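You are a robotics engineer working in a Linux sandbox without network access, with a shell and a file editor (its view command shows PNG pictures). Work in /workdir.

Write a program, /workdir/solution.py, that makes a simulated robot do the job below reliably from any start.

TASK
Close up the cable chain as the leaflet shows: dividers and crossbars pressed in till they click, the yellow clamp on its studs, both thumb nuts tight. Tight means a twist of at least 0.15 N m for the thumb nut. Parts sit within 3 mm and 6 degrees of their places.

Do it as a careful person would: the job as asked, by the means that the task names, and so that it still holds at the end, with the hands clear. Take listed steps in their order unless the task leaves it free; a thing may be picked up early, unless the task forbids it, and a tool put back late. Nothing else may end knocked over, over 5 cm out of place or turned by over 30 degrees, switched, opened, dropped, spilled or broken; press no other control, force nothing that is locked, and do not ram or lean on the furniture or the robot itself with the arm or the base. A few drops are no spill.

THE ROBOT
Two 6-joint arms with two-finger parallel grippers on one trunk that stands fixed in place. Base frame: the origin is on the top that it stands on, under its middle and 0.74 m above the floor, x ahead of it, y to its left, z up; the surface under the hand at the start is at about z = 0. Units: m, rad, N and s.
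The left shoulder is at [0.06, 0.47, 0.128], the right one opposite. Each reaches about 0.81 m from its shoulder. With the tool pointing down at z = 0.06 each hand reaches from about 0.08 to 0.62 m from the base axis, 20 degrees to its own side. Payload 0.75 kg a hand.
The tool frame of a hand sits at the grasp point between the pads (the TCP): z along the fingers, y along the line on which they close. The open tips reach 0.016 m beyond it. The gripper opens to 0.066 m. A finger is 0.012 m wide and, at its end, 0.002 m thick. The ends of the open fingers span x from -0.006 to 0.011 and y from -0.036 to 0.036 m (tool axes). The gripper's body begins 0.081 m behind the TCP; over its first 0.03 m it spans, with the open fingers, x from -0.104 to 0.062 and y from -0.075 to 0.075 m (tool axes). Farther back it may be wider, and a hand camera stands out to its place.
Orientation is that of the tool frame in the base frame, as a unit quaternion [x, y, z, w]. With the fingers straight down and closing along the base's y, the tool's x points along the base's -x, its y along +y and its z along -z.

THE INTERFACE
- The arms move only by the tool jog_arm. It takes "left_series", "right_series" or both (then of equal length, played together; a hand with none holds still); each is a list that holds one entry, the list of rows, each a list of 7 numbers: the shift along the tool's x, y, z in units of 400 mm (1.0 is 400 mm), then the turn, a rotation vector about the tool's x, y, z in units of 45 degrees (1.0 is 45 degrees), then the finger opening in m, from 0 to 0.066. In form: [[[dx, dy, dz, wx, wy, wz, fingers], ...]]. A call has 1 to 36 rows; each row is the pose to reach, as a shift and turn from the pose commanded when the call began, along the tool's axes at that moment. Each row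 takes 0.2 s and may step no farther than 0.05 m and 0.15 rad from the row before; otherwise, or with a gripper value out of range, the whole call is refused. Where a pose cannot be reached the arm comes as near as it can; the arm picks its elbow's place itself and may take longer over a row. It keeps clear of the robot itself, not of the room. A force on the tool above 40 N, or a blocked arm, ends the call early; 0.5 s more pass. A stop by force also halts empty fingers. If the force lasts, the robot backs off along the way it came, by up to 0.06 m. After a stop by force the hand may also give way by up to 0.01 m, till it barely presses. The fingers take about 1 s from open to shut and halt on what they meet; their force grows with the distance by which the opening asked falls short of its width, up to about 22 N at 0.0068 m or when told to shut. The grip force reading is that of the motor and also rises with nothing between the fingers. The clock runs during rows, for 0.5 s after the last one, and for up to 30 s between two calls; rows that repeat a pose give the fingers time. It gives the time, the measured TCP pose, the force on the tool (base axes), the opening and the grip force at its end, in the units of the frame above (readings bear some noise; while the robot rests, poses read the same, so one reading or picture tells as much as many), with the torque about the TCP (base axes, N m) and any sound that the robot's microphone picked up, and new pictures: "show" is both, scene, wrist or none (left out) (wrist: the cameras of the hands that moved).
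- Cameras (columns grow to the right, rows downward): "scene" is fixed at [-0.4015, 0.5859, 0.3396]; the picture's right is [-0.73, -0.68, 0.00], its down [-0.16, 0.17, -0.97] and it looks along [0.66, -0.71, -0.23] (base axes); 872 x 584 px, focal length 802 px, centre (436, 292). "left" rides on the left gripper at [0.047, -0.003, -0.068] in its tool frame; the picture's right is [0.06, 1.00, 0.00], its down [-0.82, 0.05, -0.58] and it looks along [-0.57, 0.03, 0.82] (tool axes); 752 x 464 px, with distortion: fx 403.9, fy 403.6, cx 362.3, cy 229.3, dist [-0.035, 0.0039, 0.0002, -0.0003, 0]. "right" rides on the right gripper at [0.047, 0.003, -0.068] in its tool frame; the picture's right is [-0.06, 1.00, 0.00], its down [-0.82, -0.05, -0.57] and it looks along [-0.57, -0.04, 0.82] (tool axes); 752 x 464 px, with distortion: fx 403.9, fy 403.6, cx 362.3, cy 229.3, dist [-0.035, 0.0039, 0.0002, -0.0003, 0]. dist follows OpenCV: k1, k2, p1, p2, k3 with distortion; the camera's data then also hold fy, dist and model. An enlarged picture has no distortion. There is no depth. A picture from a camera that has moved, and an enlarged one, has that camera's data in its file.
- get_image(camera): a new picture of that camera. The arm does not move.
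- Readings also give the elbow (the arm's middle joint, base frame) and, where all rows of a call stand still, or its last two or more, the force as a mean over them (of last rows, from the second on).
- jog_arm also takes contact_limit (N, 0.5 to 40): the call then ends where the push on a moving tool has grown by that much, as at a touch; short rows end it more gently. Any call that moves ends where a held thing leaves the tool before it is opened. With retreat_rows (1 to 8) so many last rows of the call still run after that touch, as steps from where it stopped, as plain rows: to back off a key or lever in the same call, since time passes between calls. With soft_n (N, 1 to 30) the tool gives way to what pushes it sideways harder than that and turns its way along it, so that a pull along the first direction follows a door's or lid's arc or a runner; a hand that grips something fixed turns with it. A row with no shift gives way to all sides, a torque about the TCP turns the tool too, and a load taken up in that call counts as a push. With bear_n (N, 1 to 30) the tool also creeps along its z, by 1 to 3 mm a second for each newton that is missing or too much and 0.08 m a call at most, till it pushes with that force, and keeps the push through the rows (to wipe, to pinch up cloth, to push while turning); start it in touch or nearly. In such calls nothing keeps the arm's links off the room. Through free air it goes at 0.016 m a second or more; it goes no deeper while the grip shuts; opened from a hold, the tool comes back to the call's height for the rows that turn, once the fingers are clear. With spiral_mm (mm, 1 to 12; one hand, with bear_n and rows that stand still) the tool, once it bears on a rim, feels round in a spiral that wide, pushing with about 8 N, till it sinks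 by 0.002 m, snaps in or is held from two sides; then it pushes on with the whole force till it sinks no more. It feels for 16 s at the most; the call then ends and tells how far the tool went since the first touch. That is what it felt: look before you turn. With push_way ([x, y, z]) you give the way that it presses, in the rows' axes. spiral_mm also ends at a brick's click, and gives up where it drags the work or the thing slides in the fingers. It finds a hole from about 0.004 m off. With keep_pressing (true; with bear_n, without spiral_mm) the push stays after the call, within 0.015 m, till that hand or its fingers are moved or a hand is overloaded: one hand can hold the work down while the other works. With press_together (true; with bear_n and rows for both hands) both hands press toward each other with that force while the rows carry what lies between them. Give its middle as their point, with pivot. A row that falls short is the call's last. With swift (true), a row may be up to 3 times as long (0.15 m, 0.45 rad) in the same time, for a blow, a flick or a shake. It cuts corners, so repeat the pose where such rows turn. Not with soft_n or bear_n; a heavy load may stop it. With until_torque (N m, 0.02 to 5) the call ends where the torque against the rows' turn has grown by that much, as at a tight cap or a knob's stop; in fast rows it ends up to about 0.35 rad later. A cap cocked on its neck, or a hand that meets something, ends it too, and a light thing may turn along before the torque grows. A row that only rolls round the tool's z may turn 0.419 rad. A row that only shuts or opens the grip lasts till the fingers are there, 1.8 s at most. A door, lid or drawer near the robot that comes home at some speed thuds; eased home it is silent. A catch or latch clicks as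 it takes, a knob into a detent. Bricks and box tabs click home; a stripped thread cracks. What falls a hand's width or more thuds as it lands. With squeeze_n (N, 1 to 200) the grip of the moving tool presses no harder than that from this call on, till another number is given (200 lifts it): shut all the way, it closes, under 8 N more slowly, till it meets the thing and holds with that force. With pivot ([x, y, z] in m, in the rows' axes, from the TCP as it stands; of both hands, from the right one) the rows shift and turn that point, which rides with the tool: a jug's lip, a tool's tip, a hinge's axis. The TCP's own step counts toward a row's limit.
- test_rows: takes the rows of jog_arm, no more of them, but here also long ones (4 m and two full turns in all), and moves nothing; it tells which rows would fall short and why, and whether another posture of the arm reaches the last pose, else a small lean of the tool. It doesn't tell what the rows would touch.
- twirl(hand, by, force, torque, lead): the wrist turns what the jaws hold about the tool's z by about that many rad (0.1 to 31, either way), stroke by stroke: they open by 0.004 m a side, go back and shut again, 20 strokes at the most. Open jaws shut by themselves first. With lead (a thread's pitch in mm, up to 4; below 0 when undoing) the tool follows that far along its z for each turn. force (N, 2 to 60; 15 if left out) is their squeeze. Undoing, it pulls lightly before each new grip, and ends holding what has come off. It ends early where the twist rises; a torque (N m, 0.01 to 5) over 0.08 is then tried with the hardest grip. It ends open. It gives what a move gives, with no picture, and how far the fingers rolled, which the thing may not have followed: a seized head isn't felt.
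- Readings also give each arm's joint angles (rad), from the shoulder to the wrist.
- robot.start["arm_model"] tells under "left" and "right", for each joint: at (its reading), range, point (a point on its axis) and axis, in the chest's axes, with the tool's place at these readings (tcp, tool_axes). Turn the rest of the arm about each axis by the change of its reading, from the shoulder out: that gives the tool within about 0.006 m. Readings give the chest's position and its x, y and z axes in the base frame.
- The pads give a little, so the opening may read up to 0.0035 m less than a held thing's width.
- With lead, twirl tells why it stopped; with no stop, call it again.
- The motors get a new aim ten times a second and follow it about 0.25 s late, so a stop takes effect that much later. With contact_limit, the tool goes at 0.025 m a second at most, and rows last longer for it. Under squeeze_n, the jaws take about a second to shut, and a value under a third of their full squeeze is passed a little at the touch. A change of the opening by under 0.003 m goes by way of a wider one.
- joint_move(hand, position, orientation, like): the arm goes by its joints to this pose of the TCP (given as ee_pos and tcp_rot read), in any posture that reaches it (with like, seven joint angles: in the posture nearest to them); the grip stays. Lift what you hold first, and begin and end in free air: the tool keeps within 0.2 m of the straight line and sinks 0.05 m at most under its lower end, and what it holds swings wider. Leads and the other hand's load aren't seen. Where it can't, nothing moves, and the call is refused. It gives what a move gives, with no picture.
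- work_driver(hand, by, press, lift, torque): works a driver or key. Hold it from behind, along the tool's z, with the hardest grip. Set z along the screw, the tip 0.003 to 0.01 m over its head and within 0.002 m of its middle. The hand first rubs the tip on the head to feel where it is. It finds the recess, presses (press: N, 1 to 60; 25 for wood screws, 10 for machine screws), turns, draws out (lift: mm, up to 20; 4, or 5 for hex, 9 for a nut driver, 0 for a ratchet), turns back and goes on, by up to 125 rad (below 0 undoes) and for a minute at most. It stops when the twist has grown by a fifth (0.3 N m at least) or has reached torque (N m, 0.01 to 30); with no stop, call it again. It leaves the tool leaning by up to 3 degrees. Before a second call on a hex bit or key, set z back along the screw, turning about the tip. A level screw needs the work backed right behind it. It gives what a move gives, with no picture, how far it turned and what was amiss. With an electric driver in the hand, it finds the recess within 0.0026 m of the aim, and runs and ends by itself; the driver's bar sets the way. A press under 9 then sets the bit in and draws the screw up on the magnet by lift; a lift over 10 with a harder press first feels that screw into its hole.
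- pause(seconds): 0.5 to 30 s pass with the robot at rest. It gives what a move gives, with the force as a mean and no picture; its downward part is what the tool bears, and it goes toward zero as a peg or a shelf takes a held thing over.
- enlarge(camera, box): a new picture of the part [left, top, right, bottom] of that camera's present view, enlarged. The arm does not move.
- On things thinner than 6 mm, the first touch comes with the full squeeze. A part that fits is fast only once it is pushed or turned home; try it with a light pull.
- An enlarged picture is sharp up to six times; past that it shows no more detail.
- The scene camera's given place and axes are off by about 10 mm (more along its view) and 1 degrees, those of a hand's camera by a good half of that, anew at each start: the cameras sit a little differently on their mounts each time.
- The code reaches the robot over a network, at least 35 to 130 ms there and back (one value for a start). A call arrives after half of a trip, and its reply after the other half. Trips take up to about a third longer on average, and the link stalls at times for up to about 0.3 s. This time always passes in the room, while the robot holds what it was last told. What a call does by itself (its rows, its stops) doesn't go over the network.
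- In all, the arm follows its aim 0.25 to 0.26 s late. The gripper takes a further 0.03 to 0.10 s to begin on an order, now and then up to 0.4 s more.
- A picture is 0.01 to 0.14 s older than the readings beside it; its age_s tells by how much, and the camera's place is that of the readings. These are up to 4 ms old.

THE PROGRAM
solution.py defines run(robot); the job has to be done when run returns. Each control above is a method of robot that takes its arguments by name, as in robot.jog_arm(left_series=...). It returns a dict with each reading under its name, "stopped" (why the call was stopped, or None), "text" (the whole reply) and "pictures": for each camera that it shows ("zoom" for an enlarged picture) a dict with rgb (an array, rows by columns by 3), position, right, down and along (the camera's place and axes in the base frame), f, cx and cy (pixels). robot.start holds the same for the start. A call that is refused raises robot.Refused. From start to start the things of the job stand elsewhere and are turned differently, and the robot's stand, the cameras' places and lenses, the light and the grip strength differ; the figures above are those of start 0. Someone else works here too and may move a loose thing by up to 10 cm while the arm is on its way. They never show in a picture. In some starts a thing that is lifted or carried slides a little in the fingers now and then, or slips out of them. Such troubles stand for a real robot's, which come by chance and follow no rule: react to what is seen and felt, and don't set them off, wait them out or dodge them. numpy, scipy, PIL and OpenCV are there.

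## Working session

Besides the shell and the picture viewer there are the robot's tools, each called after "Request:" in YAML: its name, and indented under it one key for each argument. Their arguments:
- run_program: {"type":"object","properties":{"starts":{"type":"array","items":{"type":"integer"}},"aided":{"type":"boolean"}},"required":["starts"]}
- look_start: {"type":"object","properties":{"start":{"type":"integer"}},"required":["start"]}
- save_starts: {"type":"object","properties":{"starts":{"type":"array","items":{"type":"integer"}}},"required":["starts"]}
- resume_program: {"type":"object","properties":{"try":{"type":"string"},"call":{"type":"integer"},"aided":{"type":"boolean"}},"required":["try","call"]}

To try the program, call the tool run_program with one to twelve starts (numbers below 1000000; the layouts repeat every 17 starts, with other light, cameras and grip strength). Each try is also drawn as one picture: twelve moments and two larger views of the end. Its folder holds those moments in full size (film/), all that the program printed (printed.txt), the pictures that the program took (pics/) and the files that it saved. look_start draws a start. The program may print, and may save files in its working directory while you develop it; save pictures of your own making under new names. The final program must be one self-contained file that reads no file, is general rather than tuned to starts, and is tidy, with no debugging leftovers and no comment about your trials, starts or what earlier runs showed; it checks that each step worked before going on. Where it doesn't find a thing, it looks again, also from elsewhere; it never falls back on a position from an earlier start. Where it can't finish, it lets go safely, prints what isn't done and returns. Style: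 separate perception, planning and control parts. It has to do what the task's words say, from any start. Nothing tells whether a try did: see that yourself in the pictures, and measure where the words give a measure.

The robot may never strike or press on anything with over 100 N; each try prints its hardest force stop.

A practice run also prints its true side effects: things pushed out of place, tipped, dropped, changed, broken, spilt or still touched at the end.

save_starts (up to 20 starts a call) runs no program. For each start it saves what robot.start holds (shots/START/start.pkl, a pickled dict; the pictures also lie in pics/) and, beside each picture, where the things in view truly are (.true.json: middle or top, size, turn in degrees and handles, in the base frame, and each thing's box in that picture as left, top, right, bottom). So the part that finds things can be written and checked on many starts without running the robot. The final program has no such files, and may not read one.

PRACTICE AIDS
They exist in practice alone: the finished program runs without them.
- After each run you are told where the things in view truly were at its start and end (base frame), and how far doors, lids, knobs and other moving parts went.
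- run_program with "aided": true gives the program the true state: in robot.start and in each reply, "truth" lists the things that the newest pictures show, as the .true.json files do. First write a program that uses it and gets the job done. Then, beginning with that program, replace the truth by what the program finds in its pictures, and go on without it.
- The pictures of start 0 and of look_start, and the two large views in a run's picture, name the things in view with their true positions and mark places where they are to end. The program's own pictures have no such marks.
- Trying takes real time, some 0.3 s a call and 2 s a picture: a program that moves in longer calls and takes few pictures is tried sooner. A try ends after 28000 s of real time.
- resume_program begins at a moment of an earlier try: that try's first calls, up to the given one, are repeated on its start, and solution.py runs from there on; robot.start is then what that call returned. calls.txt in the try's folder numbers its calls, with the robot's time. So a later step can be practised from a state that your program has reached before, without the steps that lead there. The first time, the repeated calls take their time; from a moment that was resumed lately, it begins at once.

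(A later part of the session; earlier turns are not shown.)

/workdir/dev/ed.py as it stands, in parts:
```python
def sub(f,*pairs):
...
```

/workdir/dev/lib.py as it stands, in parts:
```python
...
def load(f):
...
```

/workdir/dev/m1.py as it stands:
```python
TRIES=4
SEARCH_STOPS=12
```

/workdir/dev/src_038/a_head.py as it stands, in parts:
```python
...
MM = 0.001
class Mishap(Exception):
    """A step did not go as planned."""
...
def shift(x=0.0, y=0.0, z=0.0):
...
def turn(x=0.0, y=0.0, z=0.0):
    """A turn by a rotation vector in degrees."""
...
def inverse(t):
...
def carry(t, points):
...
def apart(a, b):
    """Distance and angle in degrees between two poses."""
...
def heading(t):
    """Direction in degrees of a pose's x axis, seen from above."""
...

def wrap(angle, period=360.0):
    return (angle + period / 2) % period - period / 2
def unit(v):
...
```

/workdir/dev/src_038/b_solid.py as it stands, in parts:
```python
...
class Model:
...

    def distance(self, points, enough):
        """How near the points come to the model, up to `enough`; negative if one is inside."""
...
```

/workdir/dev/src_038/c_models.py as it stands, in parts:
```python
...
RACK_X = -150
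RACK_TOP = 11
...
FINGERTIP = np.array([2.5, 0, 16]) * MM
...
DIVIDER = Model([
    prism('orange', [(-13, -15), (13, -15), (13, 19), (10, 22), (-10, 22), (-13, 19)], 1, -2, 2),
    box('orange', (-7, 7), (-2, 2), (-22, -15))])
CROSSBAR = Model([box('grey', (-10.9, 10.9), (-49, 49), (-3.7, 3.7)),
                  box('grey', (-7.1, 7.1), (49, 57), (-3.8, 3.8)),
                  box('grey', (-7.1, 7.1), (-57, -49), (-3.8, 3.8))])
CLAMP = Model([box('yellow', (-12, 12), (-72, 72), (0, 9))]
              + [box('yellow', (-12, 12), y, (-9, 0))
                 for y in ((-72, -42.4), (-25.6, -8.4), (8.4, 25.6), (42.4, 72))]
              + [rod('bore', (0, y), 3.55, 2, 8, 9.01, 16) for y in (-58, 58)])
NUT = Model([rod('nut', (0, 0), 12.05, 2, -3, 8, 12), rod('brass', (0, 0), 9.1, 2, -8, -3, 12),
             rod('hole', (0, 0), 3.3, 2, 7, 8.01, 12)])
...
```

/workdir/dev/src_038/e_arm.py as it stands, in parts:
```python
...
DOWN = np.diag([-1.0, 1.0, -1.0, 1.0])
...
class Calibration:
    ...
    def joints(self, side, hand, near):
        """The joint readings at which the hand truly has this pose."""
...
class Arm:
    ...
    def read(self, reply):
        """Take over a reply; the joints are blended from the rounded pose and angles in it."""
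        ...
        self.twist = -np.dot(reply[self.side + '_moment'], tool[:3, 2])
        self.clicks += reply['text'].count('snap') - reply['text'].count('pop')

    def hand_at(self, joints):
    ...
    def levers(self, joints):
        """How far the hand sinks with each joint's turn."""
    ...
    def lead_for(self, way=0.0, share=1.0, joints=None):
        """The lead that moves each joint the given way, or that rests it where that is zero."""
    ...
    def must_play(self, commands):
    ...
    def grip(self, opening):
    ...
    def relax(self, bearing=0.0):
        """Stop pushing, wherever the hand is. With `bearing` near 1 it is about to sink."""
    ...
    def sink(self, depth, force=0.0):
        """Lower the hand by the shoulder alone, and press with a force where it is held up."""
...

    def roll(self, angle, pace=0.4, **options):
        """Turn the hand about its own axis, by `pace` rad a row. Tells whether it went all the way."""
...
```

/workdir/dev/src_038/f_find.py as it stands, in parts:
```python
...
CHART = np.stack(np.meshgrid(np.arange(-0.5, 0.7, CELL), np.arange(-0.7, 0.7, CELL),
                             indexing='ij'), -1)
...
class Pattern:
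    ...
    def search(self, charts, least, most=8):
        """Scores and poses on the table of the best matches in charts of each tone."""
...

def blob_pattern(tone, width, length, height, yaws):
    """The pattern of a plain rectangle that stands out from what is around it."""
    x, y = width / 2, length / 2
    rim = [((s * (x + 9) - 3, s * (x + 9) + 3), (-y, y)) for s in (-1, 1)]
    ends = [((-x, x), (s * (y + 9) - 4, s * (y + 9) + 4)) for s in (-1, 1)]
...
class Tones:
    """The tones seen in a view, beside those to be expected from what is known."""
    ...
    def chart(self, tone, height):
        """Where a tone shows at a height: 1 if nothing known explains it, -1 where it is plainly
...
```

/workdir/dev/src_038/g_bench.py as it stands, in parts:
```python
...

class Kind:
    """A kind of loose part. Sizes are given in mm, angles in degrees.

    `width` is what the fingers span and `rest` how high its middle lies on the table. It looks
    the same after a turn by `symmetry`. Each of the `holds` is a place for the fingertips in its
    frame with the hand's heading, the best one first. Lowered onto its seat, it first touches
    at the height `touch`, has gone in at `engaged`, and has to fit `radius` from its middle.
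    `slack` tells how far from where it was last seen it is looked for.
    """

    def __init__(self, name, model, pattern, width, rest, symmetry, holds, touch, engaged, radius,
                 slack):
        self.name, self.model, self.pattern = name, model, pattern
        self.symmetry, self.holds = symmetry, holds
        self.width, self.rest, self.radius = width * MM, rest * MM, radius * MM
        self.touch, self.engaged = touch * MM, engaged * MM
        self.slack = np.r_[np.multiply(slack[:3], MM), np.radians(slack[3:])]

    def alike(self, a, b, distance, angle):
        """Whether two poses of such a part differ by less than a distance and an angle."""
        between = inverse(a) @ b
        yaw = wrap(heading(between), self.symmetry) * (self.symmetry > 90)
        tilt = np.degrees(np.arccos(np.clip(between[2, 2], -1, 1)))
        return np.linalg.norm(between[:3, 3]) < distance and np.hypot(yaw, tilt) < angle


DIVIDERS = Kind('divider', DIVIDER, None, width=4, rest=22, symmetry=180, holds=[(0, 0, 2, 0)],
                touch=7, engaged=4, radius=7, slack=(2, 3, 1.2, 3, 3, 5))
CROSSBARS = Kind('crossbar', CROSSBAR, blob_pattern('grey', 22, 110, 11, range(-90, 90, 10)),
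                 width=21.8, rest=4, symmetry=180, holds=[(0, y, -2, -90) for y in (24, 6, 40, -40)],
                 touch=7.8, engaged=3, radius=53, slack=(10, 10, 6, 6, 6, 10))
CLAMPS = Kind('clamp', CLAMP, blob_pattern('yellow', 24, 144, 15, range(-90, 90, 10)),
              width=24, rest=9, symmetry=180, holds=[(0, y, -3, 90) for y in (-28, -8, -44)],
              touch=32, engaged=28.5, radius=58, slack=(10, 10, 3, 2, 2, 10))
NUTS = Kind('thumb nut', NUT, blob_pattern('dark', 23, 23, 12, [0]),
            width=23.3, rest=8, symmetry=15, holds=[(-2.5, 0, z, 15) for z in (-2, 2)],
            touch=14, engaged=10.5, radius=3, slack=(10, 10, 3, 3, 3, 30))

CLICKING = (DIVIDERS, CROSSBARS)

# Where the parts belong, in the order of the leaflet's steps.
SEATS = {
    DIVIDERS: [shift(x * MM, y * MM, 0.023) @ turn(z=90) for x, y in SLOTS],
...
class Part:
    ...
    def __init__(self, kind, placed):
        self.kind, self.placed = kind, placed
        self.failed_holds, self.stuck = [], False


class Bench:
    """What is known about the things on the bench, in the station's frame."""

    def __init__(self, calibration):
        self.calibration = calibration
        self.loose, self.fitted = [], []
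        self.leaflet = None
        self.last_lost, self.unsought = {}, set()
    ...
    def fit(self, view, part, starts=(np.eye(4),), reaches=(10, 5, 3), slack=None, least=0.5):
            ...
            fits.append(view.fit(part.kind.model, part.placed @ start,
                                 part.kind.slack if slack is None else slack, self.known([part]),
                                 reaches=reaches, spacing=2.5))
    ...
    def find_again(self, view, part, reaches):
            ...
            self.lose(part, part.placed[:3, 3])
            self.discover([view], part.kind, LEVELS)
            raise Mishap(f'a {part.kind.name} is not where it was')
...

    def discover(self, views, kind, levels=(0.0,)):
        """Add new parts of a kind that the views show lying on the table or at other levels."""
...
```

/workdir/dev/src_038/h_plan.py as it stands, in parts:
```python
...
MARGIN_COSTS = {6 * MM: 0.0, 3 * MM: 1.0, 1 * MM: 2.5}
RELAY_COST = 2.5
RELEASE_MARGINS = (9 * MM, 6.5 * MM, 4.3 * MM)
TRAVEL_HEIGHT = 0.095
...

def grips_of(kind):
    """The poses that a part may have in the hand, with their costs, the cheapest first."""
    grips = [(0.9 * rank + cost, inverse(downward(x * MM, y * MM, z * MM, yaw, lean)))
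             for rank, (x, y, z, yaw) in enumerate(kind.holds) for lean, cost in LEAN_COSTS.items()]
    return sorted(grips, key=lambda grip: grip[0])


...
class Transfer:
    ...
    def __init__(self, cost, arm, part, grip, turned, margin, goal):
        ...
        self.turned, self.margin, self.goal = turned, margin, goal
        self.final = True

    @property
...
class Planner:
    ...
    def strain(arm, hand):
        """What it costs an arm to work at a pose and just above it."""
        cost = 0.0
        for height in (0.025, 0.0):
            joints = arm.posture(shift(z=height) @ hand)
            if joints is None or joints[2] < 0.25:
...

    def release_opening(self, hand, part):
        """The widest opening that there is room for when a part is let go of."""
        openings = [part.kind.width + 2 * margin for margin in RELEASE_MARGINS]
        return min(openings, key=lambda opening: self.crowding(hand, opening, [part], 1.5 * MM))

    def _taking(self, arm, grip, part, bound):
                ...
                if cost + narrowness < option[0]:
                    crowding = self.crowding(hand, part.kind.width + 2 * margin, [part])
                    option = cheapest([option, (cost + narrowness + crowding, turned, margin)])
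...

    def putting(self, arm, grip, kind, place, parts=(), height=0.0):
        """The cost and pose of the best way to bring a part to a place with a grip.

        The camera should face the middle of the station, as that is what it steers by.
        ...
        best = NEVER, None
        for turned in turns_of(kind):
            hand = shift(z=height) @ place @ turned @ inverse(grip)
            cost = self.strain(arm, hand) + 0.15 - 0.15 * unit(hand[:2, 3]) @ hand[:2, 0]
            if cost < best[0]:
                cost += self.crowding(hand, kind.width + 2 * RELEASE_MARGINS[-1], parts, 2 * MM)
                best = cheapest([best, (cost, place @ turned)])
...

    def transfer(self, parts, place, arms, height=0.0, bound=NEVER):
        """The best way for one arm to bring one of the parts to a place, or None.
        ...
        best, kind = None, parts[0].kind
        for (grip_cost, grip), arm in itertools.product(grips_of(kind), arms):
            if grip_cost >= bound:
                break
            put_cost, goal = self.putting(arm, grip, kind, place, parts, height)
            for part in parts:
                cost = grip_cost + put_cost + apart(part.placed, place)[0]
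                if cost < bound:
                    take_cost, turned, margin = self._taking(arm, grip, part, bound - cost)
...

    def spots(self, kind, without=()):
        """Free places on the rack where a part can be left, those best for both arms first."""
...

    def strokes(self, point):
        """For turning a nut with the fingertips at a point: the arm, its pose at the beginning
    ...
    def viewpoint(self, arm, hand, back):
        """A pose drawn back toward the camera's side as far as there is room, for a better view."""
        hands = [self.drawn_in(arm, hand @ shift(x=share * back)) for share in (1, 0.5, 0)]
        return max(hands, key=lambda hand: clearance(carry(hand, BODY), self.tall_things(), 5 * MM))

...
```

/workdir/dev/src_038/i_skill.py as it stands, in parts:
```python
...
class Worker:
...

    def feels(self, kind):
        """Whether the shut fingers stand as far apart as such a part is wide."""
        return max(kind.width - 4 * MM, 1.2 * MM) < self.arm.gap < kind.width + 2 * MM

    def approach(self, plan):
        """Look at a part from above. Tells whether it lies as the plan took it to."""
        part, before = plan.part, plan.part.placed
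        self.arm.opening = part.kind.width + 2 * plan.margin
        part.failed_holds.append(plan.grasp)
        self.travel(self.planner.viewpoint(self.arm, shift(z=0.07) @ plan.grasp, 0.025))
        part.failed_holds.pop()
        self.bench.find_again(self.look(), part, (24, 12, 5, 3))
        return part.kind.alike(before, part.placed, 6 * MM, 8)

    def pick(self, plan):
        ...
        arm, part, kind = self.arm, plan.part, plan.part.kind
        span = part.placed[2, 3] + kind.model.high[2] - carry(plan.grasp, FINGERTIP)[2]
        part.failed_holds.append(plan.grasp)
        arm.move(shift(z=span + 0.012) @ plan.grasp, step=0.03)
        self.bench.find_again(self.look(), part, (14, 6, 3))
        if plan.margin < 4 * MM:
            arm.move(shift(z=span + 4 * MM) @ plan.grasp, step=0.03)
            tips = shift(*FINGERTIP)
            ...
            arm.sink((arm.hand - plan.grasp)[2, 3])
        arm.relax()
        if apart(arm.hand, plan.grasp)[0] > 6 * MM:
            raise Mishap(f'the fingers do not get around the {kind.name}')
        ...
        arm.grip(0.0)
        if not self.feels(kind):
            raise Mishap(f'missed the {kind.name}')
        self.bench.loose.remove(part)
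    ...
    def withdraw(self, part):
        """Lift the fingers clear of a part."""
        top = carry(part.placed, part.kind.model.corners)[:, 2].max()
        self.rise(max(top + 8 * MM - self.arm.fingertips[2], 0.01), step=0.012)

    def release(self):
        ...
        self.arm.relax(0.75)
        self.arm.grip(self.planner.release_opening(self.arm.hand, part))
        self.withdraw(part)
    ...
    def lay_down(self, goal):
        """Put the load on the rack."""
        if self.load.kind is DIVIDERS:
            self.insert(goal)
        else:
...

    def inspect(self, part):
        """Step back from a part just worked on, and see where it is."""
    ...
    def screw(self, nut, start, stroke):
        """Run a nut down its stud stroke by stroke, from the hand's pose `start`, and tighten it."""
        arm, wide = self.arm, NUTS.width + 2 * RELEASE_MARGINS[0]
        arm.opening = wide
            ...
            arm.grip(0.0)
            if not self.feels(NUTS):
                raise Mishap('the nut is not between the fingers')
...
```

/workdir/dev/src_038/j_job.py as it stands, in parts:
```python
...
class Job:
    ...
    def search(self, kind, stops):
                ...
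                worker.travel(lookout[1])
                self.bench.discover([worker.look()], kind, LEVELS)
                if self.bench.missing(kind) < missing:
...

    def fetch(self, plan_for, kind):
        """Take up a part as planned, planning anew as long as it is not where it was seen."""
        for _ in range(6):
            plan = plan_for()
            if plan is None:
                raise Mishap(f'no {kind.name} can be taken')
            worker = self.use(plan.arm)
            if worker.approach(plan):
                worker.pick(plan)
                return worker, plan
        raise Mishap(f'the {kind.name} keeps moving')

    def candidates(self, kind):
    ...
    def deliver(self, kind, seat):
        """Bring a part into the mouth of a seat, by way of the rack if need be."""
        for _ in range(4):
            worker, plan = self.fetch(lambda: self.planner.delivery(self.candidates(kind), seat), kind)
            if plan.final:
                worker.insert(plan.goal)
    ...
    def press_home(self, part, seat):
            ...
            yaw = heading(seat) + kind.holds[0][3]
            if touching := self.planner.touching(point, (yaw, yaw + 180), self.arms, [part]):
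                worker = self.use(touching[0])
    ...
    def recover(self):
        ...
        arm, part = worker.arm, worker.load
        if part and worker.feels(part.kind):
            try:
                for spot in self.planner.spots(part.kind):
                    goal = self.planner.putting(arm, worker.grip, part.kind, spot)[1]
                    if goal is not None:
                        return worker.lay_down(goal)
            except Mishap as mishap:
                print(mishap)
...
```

```bash
cd /workdir/dev; cat > _e.py <<'E'
from ed import sub
sub('a_head.py','''def wrap(angle''','''def tilt(t):
    """Angle in degrees between a pose's z axis and the vertical."""
    return np.degrees(np.arccos(np.clip(t[2, 2], -1, 1)))


def wrap(angle''')
sub('b_solid.py','''    def distance(self, points, enough):''','''    @functools.cached_property
    def surface(self):
        return np.vstack([solid.surface(4 * MM) for solid in self.solids])

    def distance(self, points, enough):''')
s=open('src/g_bench.py').read()
a=s.index('class Kind:'); b=s.index('CLICKING =')
s=s[:a]+'''class Kind:
    """A kind of loose part. Sizes are given in mm, angles in degrees.

    spans     how wide it is between the fingers along each of its axes
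    symmetry  a turn about its z after which it looks the same
    rests     the ways in which it lies: its pose over a level surface, and its look from above
    holds     places for the fingertips in its frame with the hand's heading, the best one first
    tilted    more holds, each with a lean of the hand, for a part that has fallen over
    touch     the height over its seat at which it first touches; at `engaged` it has gone in
    radius    how far from its middle it has to fit
    slack     how far from where it was last seen it is looked for
    """

    def __init__(self, name, model, spans, symmetry, rests, holds, touch, engaged, radius, slack,
                 tilted=()):
        self.name, self.model, self.symmetry = name, model, symmetry
        self.rests, self.holds, self.tilted = rests, holds, tilted
        self.spans, self.radius = np.multiply(spans, MM), radius * MM
        self.touch, self.engaged = touch * MM, engaged * MM
        self.slack = np.r_[np.multiply(slack[:3], MM), np.radians(slack[3:])]

    def width(self, grip):
        """How wide the part is between the fingers when it has this pose in the hand."""
        return self.spans[np.argmax(np.abs(grip[1, :3]))]

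    def alike(self, a, b, distance, angle):
        """Whether two poses of such a part differ by less than a distance and an angle."""
        between = inverse(a) @ b
        yaw = wrap(heading(between), self.symmetry) * (self.symmetry > 90)
        return np.linalg.norm(between[:3, 3]) < distance and np.hypot(yaw, tilt(between)) < angle


DIVIDERS = Kind(
    'divider', DIVIDER, spans=(26, 4, 44), symmetry=180,
    rests=[(shift(0, s * 2 * MM, 2 * MM) @ turn(x=s * 90), blob_pattern('orange', 26, 40, 4))
           for s in (1, -1)],
    holds=[(0, 0, 2, 0)],
    tilted=[(0, 1.7, 8, 90, 52), (0, 1, 8, 90, 35), (0, 0, 8, 90, 70), (0, -1.3, 3, 90, 90)],
    touch=7, engaged=4, radius=7, slack=(2, 3, 1.2, 3, 3, 5))
CROSSBARS = Kind(
    'crossbar', CROSSBAR, spans=(21.8, 114, 7.4), symmetry=180,
    rests=[(shift(z=4 * MM), blob_pattern('grey', 22, 110, 11))],
    holds=[(0, y, -2, -90) for y in (24, 6, 40, -40)],
    touch=7.8, engaged=3, radius=53, slack=(10, 10, 6, 6, 6, 10))
CLAMPS = Kind(
    'clamp', CLAMP, spans=(24, 144, 18), symmetry=180,
    rests=[(shift(z=9 * MM), blob_pattern('yellow', 24, 144, 15))],
    holds=[(0, y, -3, 90) for y in (-28, -8, -44)],
    touch=32, engaged=28.5, radius=58, slack=(10, 10, 3, 2, 2, 10))
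NUTS = Kind(
    'thumb nut', NUT, spans=(23.3, 23.3, 16), symmetry=15,
    rests=[(shift(z=8 * MM), blob_pattern('dark', 23, 23, 12)),
           *((shift(0, s * 2.5 * MM, 12 * MM) @ turn(x=s * 90), blob_pattern('dark', 23, 14, 16))
             for s in (1, -1)),
           (shift(z=8 * MM) @ turn(x=180), blob_pattern('yellow', 17, 17, 15))],
    holds=[(-2.5, 0, z, 0) for z in (-2, 2)],
    tilted=[(-3, 0, 0, 0, 48), (-4, 0, 2.5, 0, 90), (1.6, 0, 4.2, 0, -138), (0, 0, 6, 0, 180)],
    touch=14, engaged=10.5, radius=3, slack=(10, 10, 3, 3, 3, 30))

FALLEN_SLACK = np.r_[[7 * MM] * 3, np.radians([10] * 3)]
'''+s[b:]
a=s.index('    def discover(self')
s=s[:a]+'''    def _sightings(self, views, tones, kind, rest, pattern, level):
        """Fits, with their views, where a pattern suggests a part lying in a way and at a level."""
        (tone,) = pattern.tones
        charts = np.array([each.chart(tone, pattern.height + level) for each in tones])
        for _, placed in pattern.search({tone: np.clip(charts.sum(0), -1, 1)}, 0.55):
            near = np.linalg.norm(CHART - placed[:2, 3], axis=-1) < kind.radius + 0.01
            shown = np.maximum(charts[:, near], 0).sum(1)
            clearest = [views[k] for k in np.argsort(-shown)[:3] if shown[k] > 0]
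            if self.within_reach(placed[:3, 3]):
                if sighting := self._sighted(kind, shift(z=level) @ placed @ rest, clearest):
                    yield sighting

    def discover(self, views, kind, anyhow=False):
        """Add the new parts of a kind that the views show standing on the table or in the rack.

        With `anyhow` they may also have fallen over or lie on top of other things.
        """
        if kind is DIVIDERS:
            self.find_dividers(views[-1::-3])
        tones = [Tones(view, self.known()) for view in views]
        sightings = [sighting for rest, pattern in kind.rests if anyhow or tilt(rest) < 1
                     for level in (LEVELS if anyhow else LEVELS[:1])
                     for sighting in self._sightings(views, tones, kind, rest, pattern, level)]
        for fit, view in sorted(sightings, key=lambda sighting: -sighting[0].support):
            if self._is_new(kind, fit.placed, view) and (fit.support > 0.68 or tilt(fit.placed) < 30):
                self.loose.append(Part(kind, fit.placed))
'''
open('src/g_bench.py','w').write(s)
sub('g_bench.py','''        self.failed_holds, self.stuck = [], False
''','''        self.failed_holds, self.stuck = [], False

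    @property
    def top(self):
        return carry(self.placed, self.kind.model.corners)[:, 2].max()

    @property
    def slack(self):
        return self.kind.slack if tilt(self.placed) < 30 else FALLEN_SLACK
''','''part.kind.slack if slack is None''','''part.slack if slack is None''',
'''self.discover([view], part.kind, LEVELS)''','''self.discover([view], part.kind, anyhow=True)''')
sub('f_find.py','''def blob_pattern(tone, width, length, height, yaws):
    """The pattern of a plain rectangle that stands out from what is around it."""
    x, y = width / 2, length / 2
''','''def blob_pattern(tone, width, length, height):
    """The pattern of a plain rectangle that stands out from what is around it."""
    x, y, yaws = width / 2, length / 2, range(-90, 90, 10) if width != length else [0]
''')
sub('h_plan.py','''def grips_of(kind):
    """The poses that a part may have in the hand, with their costs, the cheapest first."""
    grips = [(0.9 * rank + cost, inverse(downward(x * MM, y * MM, z * MM, yaw, lean)))
             for rank, (x, y, z, yaw) in enumerate(kind.holds) for lean, cost in LEAN_COSTS.items()]
    return sorted(grips, key=lambda grip: grip[0])
''','''def grips_of(kind, tilted):
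    """The poses that a part may have in the hand, with their costs, the cheapest first."""
    holds = [(0.9 * rank + cost, (*hold, lean))
             for rank, hold in enumerate(kind.holds) for lean, cost in LEAN_COSTS.items()]
    holds += [(8 + 0.3 * rank, hold) for rank, hold in enumerate(kind.tilted) if tilted]
    return [(cost, inverse(downward(x * MM, y * MM, z * MM, yaw, lean)))
            for cost, (x, y, z, yaw, lean) in sorted(holds)]
''','''        self.final = True
''','''        self.width, self.final = part.kind.width(grip), True
''','''        cost = 0.0
        for height in (0.025, 0.0):
''','''        if tilt(hand @ DOWN) > STEEPEST_LEAN:
            return NEVER
        cost = 0.0
        for height in (0.025, 0.0):
''','''RELAY_COST = 2.5
''','''STEEPEST_LEAN = 56
RELAY_COST = 2.5
DRAG_LENGTH = 0.025
''','''    def release_opening(self, hand, part):
        """The widest opening that there is room for when a part is let go of."""
        openings = [part.kind.width + 2 * margin for margin in RELEASE_MARGINS]
''','''    def release_opening(self, hand, part, width):
        """The widest opening that there is room for when a part is let go of."""
        openings = [width + 2 * margin for margin in RELEASE_MARGINS]
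''','''self.crowding(hand, part.kind.width + 2 * margin, [part])''','''self.crowding(hand, part.kind.width(grip) + 2 * margin, [part])''',
'''self.crowding(hand, kind.width + 2 * RELEASE_MARGINS[-1]''','''self.crowding(hand, kind.width(grip) + 2 * RELEASE_MARGINS[-1]''',
'''    def transfer(self, parts, place, arms, height=0.0, bound=NEVER):''','''    def transfer(self, parts, place, height=0.0, bound=NEVER, tilted=False):''',
'''itertools.product(grips_of(kind), arms):''','''itertools.product(grips_of(kind, tilted), self.arms):''')
s=open('src/h_plan.py').read()
a=s.index('    def spots(self'); b=s.index('    def strokes(')
s=s[:a]+'''    def spots(self, kind, rest=None):
        """Free places on the rack for a part, upright or lying, those best for both arms first."""
        if rest is None and kind is DIVIDERS:
            places = RACK_SEATS
        else:
            rest = turn(z=90 * (kind is CROSSBARS)) @ (kind.rests[0][0] if rest is None else rest)
            places = [shift(RACK_X * MM, y * MM, RACK_TOP * MM) @ rest for y in range(-88, 89, 44)]
        others = [(part.kind.model, part.placed) for part in self.bench.loose]
        return sorted((place for place in places
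                       if clearance(carry(place, kind.model.surface), others, 0.03) > 0.025),
                      key=lambda place: abs((self.bench.calibration.station @ place)[1, 3]))

    def set_aside(self, parts):
        """The best way to put one of the parts on the rack, as upright as can be, or None."""
        kind = parts[0].kind
        for rest in [None, *(rest for rest, _ in kind.rests if 45 < tilt(rest) < 135)]:
            best = None
            for spot in self.spots(kind, rest):
                bound = best.cost - 0.5 if best else NEVER
                best = self.transfer(parts, spot, bound=bound, tilted=True) or best
            if best:
                best.final = False
                return best
        return None

    def delivery(self, parts, seat):
        """The next transfer on the way to a seat, straight there or to the rack first, or None."""
        kind = parts[0].kind
        height = kind.engaged if kind in (CLAMPS, NUTS) else 0.0
        best = self.transfer(parts, seat, height)
        for spot in self.spots(kind)[:2]:
            bound = (best.cost if best else NEVER) - RELAY_COST
            onward = bound > 0 and self.transfer([Part(kind, spot)], seat, height, bound)
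            first = onward and self.transfer(parts, spot, 0.0, bound - onward.cost)
            if first:
                best, first.final = first, False
                best.cost += onward.cost + RELAY_COST
        return best or self.set_aside(parts)

    def in_the_way(self, kind, seat):
        """Loose parts of other kinds that filling a seat would shut in."""
        return [part for part in self.bench.loose if part.kind is not kind and clearance(
            carry(part.placed, part.kind.model.surface), [(kind.model, seat)], 0.03) < 0.02]

    def touching(self, point, yaws, part, way=np.eye(4)):
        """The arm and pose with which shut fingertips best come down on a point of a part, and
        then go some way with it. None if there are none."""
        best = NEVER, None
        for (lean, cost), yaw, arm in itertools.product(LEAN_COSTS.items(), yaws, self.arms):
            hand = downward(*point, yaw, lean)
            cost += max(self.strain(arm, hand), self.strain(arm, way @ hand))
            cost += 0.3 * apart(hand, arm.hand)[1] / 180
            if cost < best[0]:
                cost += max(self.crowding(each, 0.0, [part]) for each in (hand, way @ hand))
                best = cheapest([best, (cost, (arm, hand))])
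        return best[1]

    def freeing(self, part):
        """For dragging a hemmed-in part into the open: the arm, its pose on the part, and the way."""
        points = carry(part.placed, part.kind.model.surface)
        points, others = points[points[:, 2] > part.placed[2, 3]], self.bench.known([part])
        ways = DRAG_LENGTH * np.array([turn(z=yaw)[:3, 0] for yaw in range(0, 360, 30)])
        for way in sorted(ways, key=lambda way: -sum(clearance(points + share * way, others, 0.03)
                                                     for share in (0.3, 0.6, 1.0)))[:3]:
            top = (*part.placed[:2, 3], part.top)
            if touching := self.touching(top, range(0, 360, 45), part, shift(*way)):
                return *touching, shift(*way)
        raise Mishap(f'the {part.kind.name} is out of reach')

'''+s[b:]
open('src/h_plan.py','w').write(s)
sub('h_plan.py','''        hands = [self.drawn_in(arm, hand @ shift(x=share * back)) for share in (1, 0.5, 0)]
''','''        way = back * unit(hand[:3, 0] * (1, 1, 0))
        hands = [self.drawn_in(arm, shift(*share * way) @ hand) for share in (1, 0.5, 0)]
''')
sub('e_arm.py','''        self.clicks += reply['text'].count('snap') - reply['text'].count('pop')
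''','''        self.clicks += reply['text'].count('snap') - reply['text'].count('pop')
''','''    def roll(self, angle''','''    def slide(self, way, force):
        """Shift the hand some way while it presses down with a force."""
        goal = self.calibration.joints(self.side, self.calibration.station @ way @ self.hand, self.joints)
        lead = self.lead_for(goal - self.joints)
        lead[1:3] += force * self.levers(self.joints)[1:3] / self.STIFFNESS
        self.must_play(np.linspace(self.joints, goal, 11) + lead)

    def roll(self, angle''')
sub('i_skill.py','''    def feels(self, kind):
        """Whether the shut fingers stand as far apart as such a part is wide."""
        return max(kind.width - 4 * MM, 1.2 * MM) < self.arm.gap < kind.width + 2 * MM
''','''    def feels(self, width):
        """Whether the shut fingers have something of about this width between them."""
        return max(width - 4 * MM, 1.2 * MM) < self.arm.gap < width + 2 * MM

    @property
    def holds_load(self):
        return self.load is not None and self.feels(self.load.kind.width(self.grip))
''','''self.arm.opening = part.kind.width + 2 * plan.margin''','''self.arm.opening = plan.width + 2 * plan.margin''',
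'''        self.travel(self.planner.viewpoint(self.arm, shift(z=0.07) @ plan.grasp, 0.025))
''','''        back = 0.025 + 0.08 * max(0.0, -plan.grasp[2, 0])
        self.travel(self.planner.viewpoint(self.arm, shift(z=0.07) @ plan.grasp, back))
''','''        span = part.placed[2, 3] + kind.model.high[2] - carry(plan.grasp, FINGERTIP)[2]
''','''        span = part.top - carry(plan.grasp, FINGERTIP)[2] + 5 * MM * abs(plan.grasp[2, 0])
''','''        if plan.margin < 4 * MM:
''','''        if plan.margin < 4 * MM or span < 4.5 * MM:
''','''        arm.relax()
        if apart(arm.hand, plan.grasp)''','''        arm.relax(0.5)
        if apart(arm.hand, plan.grasp)''','''        if not self.feels(kind):
            raise Mishap(f'missed''','''        if not self.feels(plan.width):
            raise Mishap(f'missed''','''        if not self.feels(kind):
            raise Mishap(f'lost''','''        if not self.holds_load:
            raise Mishap(f'lost''','''        top = carry(part.placed, part.kind.model.corners)[:, 2].max()
        self.rise(max(top + 8''','''        self.rise(max(part.top + 8''','''self.planner.release_opening(self.arm.hand, part))''','''self.planner.release_opening(self.arm.hand, part, part.kind.width(self.grip)))''',
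'''        if self.load.kind is DIVIDERS:
            self.insert(goal)''','''        if self.load.kind is DIVIDERS and tilt(goal) < 1:
            self.insert(goal)''','''    def inspect(self, part):''','''    def drag(self, hand, way, part):
        """Slide a part some way with the shut fingertips on its top."""
        self.touch(hand)
        self.arm.sink(1 * MM, 2)
        self.arm.slide(way, 3)
        part.placed = way @ part.placed
        self.withdraw(part)

    def inspect(self, part):''','''self.arm, NUTS.width + 2''','''self.arm, NUTS.spans[0] + 2''','''self.feels(NUTS):''','''self.feels(NUTS.spans[0]):''')
sub('j_job.py','''self.bench.discover([worker.look()], kind, LEVELS)''','''self.bench.discover([worker.look()], kind, anyhow=True)''',
'''    def fetch(self, plan_for, kind):
        """Take up a part as planned, planning anew as long as it is not where it was seen."""
        for _ in range(6):
            plan = plan_for()
            if plan is None:
                raise Mishap(f'no {kind.name} can be taken')
            worker = self.use(plan.arm)
            if worker.approach(plan):
                worker.pick(plan)
                return worker, plan
        raise Mishap(f'the {kind.name} keeps moving')
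''','''    def free(self, part):
        """Drag a part that the fingers cannot get around into the open."""
        for _ in range(2):
            arm, hand, way = self.planner.freeing(part)
            worker, before = self.use(arm), part.placed
            worker.look_at(part, hand, 0.04)
            if part.kind.alike(before, part.placed, 3 * MM, 8):
                worker.drag(hand, way, part)
                return worker.inspect(part)

    def fetch(self, parts, plan_for):
        """Take up one of the parts, planning anew as long as it is not where it was seen."""
        for _ in range(6):
            plan = plan_for(parts)
            if plan is None:
                self.free(parts[0])
            elif (worker := self.use(plan.arm)).approach(plan):
                worker.pick(plan)
                return worker, plan
        raise Mishap(f'the {parts[0].kind.name} cannot be taken')
''','''        for _ in range(4):
            worker, plan = self.fetch(lambda: self.planner.delivery(self.candidates(kind), seat), kind)
''','''        for part in self.planner.in_the_way(kind, seat):
            worker, plan = self.fetch([part], self.planner.set_aside)
            worker.lay_down(plan.goal)
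        for _ in range(5):
            worker, plan = self.fetch(self.candidates(kind),
                                      lambda parts: self.planner.delivery(parts, seat))
''','''self.planner.touching(point, (yaw, yaw + 180), self.arms, [part])''','''self.planner.touching(point, (yaw, yaw + 180), part)''',
'''        if part and worker.feels(part.kind):''','''        if worker.holds_load:''')
sub('i_skill.py','''    def approach(self, plan):
        """Look at a part from above. Tells whether it lies as the plan took it to."""
        part, before = plan.part, plan.part.placed
        self.arm.opening = plan.width + 2 * plan.margin
        part.failed_holds.append(plan.grasp)
        back = 0.025 + 0.08 * max(0.0, -plan.grasp[2, 0])
        self.travel(self.planner.viewpoint(self.arm, shift(z=0.07) @ plan.grasp, back))
        part.failed_holds.pop()
        self.bench.find_again(self.look(), part, (24, 12, 5, 3))
        return''','''    def look_at(self, part, hand, opening):
        """See where a part is from above the pose at which the hand is to meet it."""
        self.arm.opening = opening
        back = 0.025 + 0.08 * max(0.0, -hand[2, 0])
        self.travel(self.planner.viewpoint(self.arm, shift(z=0.07) @ hand, back))
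        self.bench.find_again(self.look(), part, (24, 12, 5, 3))

    def approach(self, plan):
        """Go and look at a part. Tells whether it lies as the plan took it to."""
        part, before = plan.part, plan.part.placed
        part.failed_holds.append(plan.grasp)
        self.look_at(part, plan.grasp, plan.width + 2 * plan.margin)
        part.failed_holds.pop()
        return''')
E
python3 _e.py; python3 build.py spy.py m1.py; cat > t41.py <<'E'
from t18 import *
def show(plan):
    if not plan: return 'NONE'
    H=plan.goal@inverse(plan.grip); G=plan.grasp
    return '%s cost %.1f m%d pick yaw %d lean %d tilt %d -> put yaw %d lean %d at %s tilt %d'%(plan.arm.side,plan.cost,plan.margin*1000,heading(G@DOWN),lean(G),tilt(G@DOWN),heading(H@DOWN),lean(H),(plan.goal[:3,3]*1000).round(),tilt(plan.goal))
def fit_div(B,n=6):
    for p,q in list(zip(B.of(DIVIDERS),SEATS[DIVIDERS]))[:n]: p.placed=q; B.loose.remove(p); B.fitted.append(p)
if __name__=='__main__':
    B,arms,P=setup(0); fit_div(B); t=time.time()
    w=P.in_the_way(CLAMPS,SEATS[CLAMPS][0]); print(len(w),show(P.set_aside(w)),time.time()-t)
    B,arms,P=setup(4); fit_div(B); t=time.time()
    c=B.of(CLAMPS); print(show(P.delivery(c,SEATS[CLAMPS][0])),time.time()-t); a,h,way=P.freeing(c[0]); print(a.side,heading(h@DOWN),lean(h),way[:3,3],time.time()-t)
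    c[0].placed=way@c[0].placed; print(show(P.delivery(c,SEATS[CLAMPS][0])),time.time()-t)
E
python3 t41.py
```

```text
built 2243
1 right cost 7.6 m3 pick yaw 133 lean -10 tilt 10 -> put yaw -15 lean -10 at [-150.   44.   19.] tilt 0 72.23287558555603
NONE 16.040005207061768
right 180.0 -10 [ 0.02 -0.01  0.  ] 23.587528944015503
right cost 5.3 m1 pick yaw 89 lean 0 tilt 0 -> put yaw 179 lean 0 at [   0. -215.   25.] tilt 0 26.43243098258972
```

```bash
cd /workdir/dev; cat s1.py | head -20; cat > _e.py <<'E'
from ed import sub
sub('h_plan.py','''    def transfer(self, parts, place, height=0.0, bound=NEVER, tilted=False):
        """The best way for one arm to bring one of the parts to a place, or None.
''','''    def transfer(self, parts, places, height=0.0, bound=NEVER, tilted=False):
        """The best way for one arm to bring one of the parts to one of the places, or None.
''','''            put_cost, goal = self.putting(arm, grip, kind, place, parts, height)
            for part in parts:
                cost = grip_cost + put_cost + apart(part.placed, place)[0]
''','''            put_cost, goal = self.putting(arm, grip, kind, places, parts, height)
            for part in parts if goal is not None else ():
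                cost = grip_cost + put_cost + apart(part.placed, goal)[0]
''','''    def putting(self, arm, grip, kind, place, parts=(), height=0.0):
        """The cost and pose of the best way to bring a part to a place with a grip.
''','''    def putting(self, arm, grip, kind, places, parts=(), height=0.0):
        """The cost and pose of the best way to bring a part to one of some places with a grip.
''','''        for turned in turns_of(kind):
            hand = shift(z=height) @ place @ turned @ inverse(grip)
            cost = self.strain(arm, hand) + 0.15 - 0.15 * unit(hand[:2, 3]) @ hand[:2, 0]
''','''        for (rank, place), turned in itertools.product(enumerate(places), turns_of(kind)):
            hand = shift(z=height) @ place @ turned @ inverse(grip)
            cost = 0.3 * rank + 0.15 - 0.15 * unit(hand[:2, 3]) @ hand[:2, 0]
            if cost < best[0]:
                cost += self.strain(arm, hand)
''','''            best = None
            for spot in self.spots(kind, rest):
                bound = best.cost - 0.5 if best else NEVER
                best = self.transfer(parts, spot, bound=bound, tilted=True) or best
            if best:
''','''            if best := self.transfer(parts, self.spots(kind, rest), tilted=True):
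''','''best = self.transfer(parts, seat, height)''','''best = self.transfer(parts, [seat], height)''','''[Part(kind, spot)], seat, height''','''[Part(kind, spot)], [seat], height''',
'''self.transfer(parts, spot, 0.0''','''self.transfer(parts, [spot], 0.0''')
sub('j_job.py','''                for spot in self.planner.spots(part.kind):
                    goal = self.planner.putting(arm, worker.grip, part.kind, spot)[1]
                    if goal is not None:
                        return worker.lay_down(goal)
''','''                _, goal = self.planner.putting(arm, worker.grip, part.kind, self.planner.spots(part.kind))
                if goal is not None:
                    return worker.lay_down(goal)
''')
E
python3 _e.py; python3 build.py spy.py m1.py; python3 t41.py; cat > t42.py <<'E'
from t41 import *
rng=np.random.default_rng(int(sys.argv[1]))
for k in range(int(sys.argv[2])):
    n=rng.integers(17); B,arms,P=setup(n); t=time.time()
    kind=[DIVIDERS,NUTS][int(sys.argv[3])]
    if kind is DIVIDERS:
        i=rng.integers(6); fit_div(B,i); part=B.of(DIVIDERS)[0]; seat=SEATS[kind][i]
        x=rng.choice([rng.uniform(-115,-85),rng.uniform(-25,25),rng.uniform(-230,-195),rng.uniform(85,95)]); y=rng.uniform(-160,110); lev=24 if abs(x)<50 else 0
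        part.placed=shift(x*MM,y*MM,lev*MM)@turn(z=rng.uniform(0,360))@kind.rests[0][0]
    else:
        for kk in (DIVIDERS,CROSSBARS,CLAMPS):
            for p,q in zip(B.of(kk),SEATS[kk]): p.placed=q; B.loose.remove(p); B.fitted.append(p)
        part=B.of(NUTS)[0]; seat=SEATS[kind][k%2]; x,y=rng.uniform(-120,100),rng.uniform(-380,-290)
        part.placed=shift(x*MM,y*MM)@turn(z=rng.uniform(0,360))@kind.rests[rng.choice([1,3])][0]
    if clearance(carry(part.placed,kind.model.surface)+[0,0,.001],B.known([part]),.01)<0: continue
    print(n,(part.placed[:3,3]*1000).round(),'top dir',round(np.degrees(np.arctan2(*part.placed[1::-1,2]))),'tilt',round(tilt(part.placed)))
    for _ in range(4):
        plan=P.delivery([part],seat); print('     ',show(plan),'%.0fs'%(time.time()-t))
        if not plan or plan.final: break
        part.placed=plan.goal
E
python3 t42.py 1 14 0
```

```text
def hp(x,y,z,yaw,lean): return shift(x*MM,y*MM,z*MM)@turn(z=yaw)@DOWN@turn(y=lean)@shift(*-FINGERTIP)
VIEWS=[(330,270,250,90,20),(330,420,250,30,0),(170,100,230,0,20),(310,340,250,-90,20),(220,230,250,-135,20),(340,130,190,-180,15)]
def go(robot):
    st=robot.start
    cal=Calibration({h:Kinematics(st['arm_model'][h],st['chest position']) for h in SIDES})
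    A={h:Arm(robot,h,cal) for h in SIDES}; out=[]
    A['right'].move(hp(300,-420,220,0,0))
    for h,s in (('left',1),('right',-1)):
        for x,y,z,yaw,lean in VIEWS:
            A[h].move(hp(x,s*y,z,s*yaw,lean)); r=robot.get_image(camera=h)
            out.append(dict(side=h,joints=A[h].joints,gap=A[h].gap,keys=list(r)))
        A[h].move(hp(300,s*420,220,s*-45,0))
    pickle.dump(out,open('views.pkl','wb'))
built 2240
1 right cost 7.6 m3 pick yaw 133 lean -10 tilt 10 -> put yaw -15 lean -10 at [-150.   44.   19.] tilt 0 12.429783344268799
NONE 7.194751501083374
right 180.0 -10 [ 0.02 -0.01  0.  ] 14.82952332496643
right cost 5.3 m1 pick yaw 89 lean 0 tilt 0 -> put yaw 179 lean 0 at [   0. -215.   25.] tilt 0 17.47854208946228
8 [87. 62.  2.] top dir 57 tilt 90
      NONE 2s
7 [-213.   52.    2.] top dir 19 tilt 90
      left cost 8.3 m6 pick yaw -160 lean -38 tilt 37 -> put yaw 89 lean 52 at [-150.   22.   26.] tilt 0 1s
      right cost 0.2 m6 pick yaw 0 lean 0 tilt 0 -> put yaw 89 lean 0 at [-17. -30.  23.] tilt 0 1s
12 [  88. -115.    2.] top dir -101 tilt 90
      NONE 1s
7 [  91. -151.    2.] top dir 100 tilt 90
      NONE 2s
15 [  9. -89.  26.] top dir -148 tilt 90
      right cost 12.2 m6 pick yaw 32 lean -38 tilt 37 -> put yaw -90 lean 52 at [-150.  -22.   26.] tilt 0 1s
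      right cost 0.2 m6 pick yaw 0 lean 0 tilt 0 -> put yaw 89 lean 0 at [ -17. -150.   23.] tilt 0 1s
9 [-102.   53.    2.] top dir -21 tilt 90
      left cost 10.9 m6 pick yaw 158 lean 0 tilt 0 -> put yaw 90 lean 0 at [-150.    2.   13.] tilt 89 1s
      left cost 13.4 m6 pick yaw 89 lean -38 tilt 37 -> put yaw 89 lean 52 at [-150.   66.   26.] tilt 0 3s
      left cost 0.2 m6 pick yaw 0 lean 0 tilt 0 -> put yaw 89 lean 0 at [-17. -30.  23.] tilt 0 3s
11 [93. 75.  2.] top dir 80 tilt 90
      NONE 2s
10 [  95. -103.    2.] top dir 140 tilt 90
      NONE 2s
15 [-93. -93.   2.] top dir -173 tilt 90
      NONE 1s
11 [-92. -60.   2.] top dir 24 tilt 90
      right cost 10.9 m6 pick yaw -155 lean 0 tilt 0 -> put yaw 90 lean 0 at [-150.   46.   13.] tilt 89 1s
      right cost 9.0 m6 pick yaw 89 lean -38 tilt 37 -> put yaw -90 lean 52 at [-150.  -22.   26.] tilt 0 3s
      right cost 0.2 m6 pick yaw 0 lean 0 tilt 0 -> put yaw 89 lean 0 at [ -17. -150.   23.] tilt 0 3s
0 [-228. -133.    2.] top dir 138 tilt 90
      right cost 10.6 m6 pick yaw -42 lean 0 tilt 0 -> put yaw 90 lean 0 at [-150.   46.   13.] tilt 89 1s
      right cost 9.0 m6 pick yaw 89 lean -38 tilt 37 -> put yaw -90 lean 52 at [-150.  -22.   26.] tilt 0 3s
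      right cost 0.2 m6 pick yaw 0 lean 0 tilt 0 -> put yaw 89 lean 0 at [  17. -150.   23.] tilt 0 3s
7 [10. 11. 26.] top dir -158 tilt 90
      left cost 11.3 m6 pick yaw 21 lean -38 tilt 37 -> put yaw 89 lean 52 at [-150.   22.   26.] tilt 0 1s
      right cost 0.2 m6 pick yaw 0 lean 0 tilt 0 -> put yaw 89 lean 0 at [  17. -150.   23.] tilt 0 1s
```

Request:
run_program:
  starts: [204,208]

```text
start 204: the program ran to its end; ended at 1075 s after 614 calls; force stops 0; side effects: none; picture: runs/039_start204/film.png
truly, at the start (base frame, m): hose clamp middle [0.254, -0.441, 0.009], turned -126.0 degrees; hose divider middle [0.205, 0.085, 0.026], turned 0.0 degrees; hose divider middle [0.205, 0.041, 0.026], turned 0.0 degrees; hose divider middle [0.205, -0.003, 0.026], turned 0.0 degrees; hose divider middle [0.205, -0.047, 0.026], turned 0.0 degrees; hose divider middle [0.205, -0.091, 0.026], turned 0.0 degrees; hose divider middle [0.205, -0.135, 0.026], turned 0.0 degrees; crossbar middle [0.136, 0.229, 0.004], turned 34.0 degrees; crossbar middle [0.216, 0.307, 0.012], turned 2.0 degrees; crossbar middle [0.26, 0.23, 0.009], turned -2.0 degrees; crossbar middle [0.352, 0.308, 0.012], turned -1.0 degrees; crossbar middle [0.43, 0.242, 0.009], turned 2.0 degrees; thumb nut middle [0.453, -0.04, 0.008], turned 101.0 degrees; thumb nut middle [0.411, -0.265, 0.009], turned -167.0 degrees; cable chain leaflet middle [0.596, -0.009, 0.133], turned -87.0 degrees
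truly, at the end (base frame, m): hose clamp middle [0.355, -0.24, 0.025], turned -89.0 degrees; hose divider middle [0.372, 0.065, 0.023], turned -90.0 degrees; hose divider middle [0.338, 0.065, 0.023], turned 90.0 degrees; hose divider middle [0.372, -0.055, 0.023], turned 90.0 degrees; hose divider middle [0.338, -0.055, 0.023], turned 90.0 degrees; hose divider middle [0.372, -0.175, 0.023], turned 90.0 degrees; crossbar middle [0.355, -0.115, 0.05], turned -90.0 degrees; crossbar middle [0.355, 0.065, 0.05], turned -90.0 degrees; crossbar middle [0.355, 0.005, 0.05], turned -90.0 degrees; crossbar middle [0.355, -0.055, 0.05], turned 90.0 degrees; crossbar middle [0.355, -0.175, 0.05], turned -90.0 degrees; thumb nut middle [0.411, -0.265, 0.009], turned -167.0 degrees
left arm stopped in row 7 (left hand): the held thing left the tool; the commanded pose is now the measured one
right arm stopped in row 4 (right hand): the held thing left the tool; the commanded pose is now the measured one
right arm stopped in row 4 (right hand): the held thing left the tool; the commanded pose is now the measured one
missed the thumb nut
right arm stopped in row 4 (right hand): the held thing left the tool; the commanded pose is now the measured one
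right arm stopped in row 4 (right hand): the held thing left the tool; the commanded pose is now the measured one
right arm stopped in row 4 (right hand): the held thing left the tool; the commanded pose is now the measured one
right arm stopped in row 4 (right hand): the held thing left the tool; the commanded pose is now the measured one
right arm stopped in row 4 (right hand): the held thing left the tool; the commanded pose is now the measured one
missed the thumb nut
Not fitted: 2 thumb nut(s).
calls 614 pics 105 cpu 409

start 208: the program ran to its end; ended at 934 s after 671 calls; force stops 0; side effects: none; picture: runs/039_start208/film.png
truly, at the start (base frame, m): hose clamp middle [0.427, -0.059, 0.009], turned 0.0 degrees; hose divider middle [0.205, 0.135, 0.026], turned 0.0 degrees; hose divider middle [0.205, 0.091, 0.026], turned 0.0 degrees; hose divider middle [0.205, 0.047, 0.026], turned 0.0 degrees; hose divider middle [0.205, 0.003, 0.026], turned 0.0 degrees; hose divider middle [0.205, -0.041, 0.026], turned 0.0 degrees; hose divider middle [0.205, -0.085, 0.026], turned 0.0 degrees; crossbar middle [0.126, 0.343, 0.004], turned 11.0 degrees; crossbar middle [0.259, 0.356, 0.012], turned 0.0 degrees; crossbar middle [0.306, 0.356, 0.012], turned -2.0 degrees; crossbar middle [0.352, 0.358, 0.012], turned -1.0 degrees; crossbar middle [0.476, 0.34, 0.004], turned -10.0 degrees; thumb nut middle [0.292, -0.293, 0.008], turned -153.0 degrees; thumb nut middle [0.118, -0.039, 0.008], turned -16.0 degrees; cable chain leaflet middle [0.591, -0.024, 0.133], turned -90.0 degrees
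truly, at the end (base frame, m): hose clamp middle [0.355, -0.19, 0.025], turned 90.0 degrees; hose divider middle [0.372, 0.115, 0.023], turned -91.0 degrees; hose divider middle [0.338, 0.115, 0.023], turned 90.0 degrees; hose divider middle [0.338, -0.125, 0.023], turned -90.0 degrees; hose divider middle [0.372, -0.005, 0.023], turned 90.0 degrees; hose divider middle [0.338, -0.005, 0.023], turned -90.0 degrees; hose divider middle [0.372, -0.125, 0.023], turned 90.0 degrees; crossbar middle [0.355, 0.115, 0.05], turned 90.0 degrees; crossbar middle [0.355, 0.055, 0.05], turned -90.0 degrees; crossbar middle [0.355, -0.125, 0.05], turned -90.0 degrees; crossbar middle [0.355, -0.065, 0.05], turned 90.0 degrees; crossbar middle [0.355, -0.005, 0.05], turned 90.0 degrees; thumb nut middle [0.297, -0.19, 0.042], turned 76.0 degrees; thumb nut middle [0.413, -0.19, 0.042], turned -4.0 degrees
left arm stopped in row 7 (left hand): the held thing left the tool; the commanded pose is now the measured one
the crossbar does not go in
The cable chain is closed up.
calls 671 pics 103 cpu 84
```

```bash
cd /workdir/dev; python3 ev.py 039 14; grep -n "===== clamp" ../runs/039_start204/trace.txt | head -2
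```

```text
039_start204 L0 missing0, 0, 0, 0 div@65s cro@246s cla@555s thu@627s end 1075s Not fitted: 2 thumb nut(s).
    cro0.-150.50. [173 266s p39] ! stopped in row 7 (left hand): the held thing left the tool; the commanded pose is now the None
    cro0.-150.50. [174 267s p39] MISHAP left arm stopped in row 7 (left hand): the held thing left the tool; the commanded pose is now the measured one
    cro0.-150.50. [177 269s p39] SEARCH crossbar [-105.7 243.2 90.6]
    cla0.-215.25. [408 597s p77] ! stopped in row 4 (right hand): the held thing left the tool; the commanded pose is now the None
    cla0.-215.25. [409 598s p77] MISHAP right arm stopped in row 4 (right hand): the held thing left the tool; the commanded pose is now the measured one
    thu-58.-215.42 [438 627s p82] SEARCH thumb nut [ 59.8 -242.4 28.6]
    thu-58.-215.42 [460 683s p85] ! stopped in row 4 (right hand): the held thing left the tool; the commanded pose is now the None
    thu-58.-215.42 [461 683s p85] MISHAP right arm stopped in row 4 (right hand): the held thing left the tool; the commanded pose is now the measured one
    thu-58.-215.42 [465 688s p85] SEARCH thumb nut [ 60.1 -246.4 28.1]
    thu-58.-215.42 [477 733s p88] MISHAP missed the thumb nut
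    thu-58.-215.42 [478 734s p88] ! stopped (right hand): the held thing left the tool; the commanded pose is now the measured None
    thu-58.-215.42 [493 780s p90] ! stopped in row 4 (right hand): the held thing left the tool; the commanded pose is now the None
    thu-58.-215.42 [494 781s p90] MISHAP right arm stopped in row 4 (right hand): the held thing left the tool; the commanded pose is now the measured one
    thu-58.-215.42 [498 785s p90] SEARCH thumb nut [ 57.8 -241.3 28. ]
039_start208 L4 missing0, 0, 1, 0 div@64s cro@232s cla@557s thu@640s end 934s The cable chain is closed up.
    cro0.-150.50. [169 251s p38] ! stopped in row 7 (left hand): the held thing left the tool; the commanded pose is now the None
    cro0.-150.50. [170 252s p38] MISHAP left arm stopped in row 7 (left hand): the held thing left the tool; the commanded pose is now the measured one
    cro0.-150.50. [173 254s p38] SEARCH crossbar [-58. 319.1 94.3]
    cro0.-90.50. [266 372s p55] MISHAP the crossbar does not go in
    cla0.-215.25. [434 557s p80] SEARCH clamp [ 85. -80. 0.]
433:[387 555s p75] ===== clamp [   0. -215.   25.]
450:[413 602s p77] ===== clamp [   0. -215.   25.]
```

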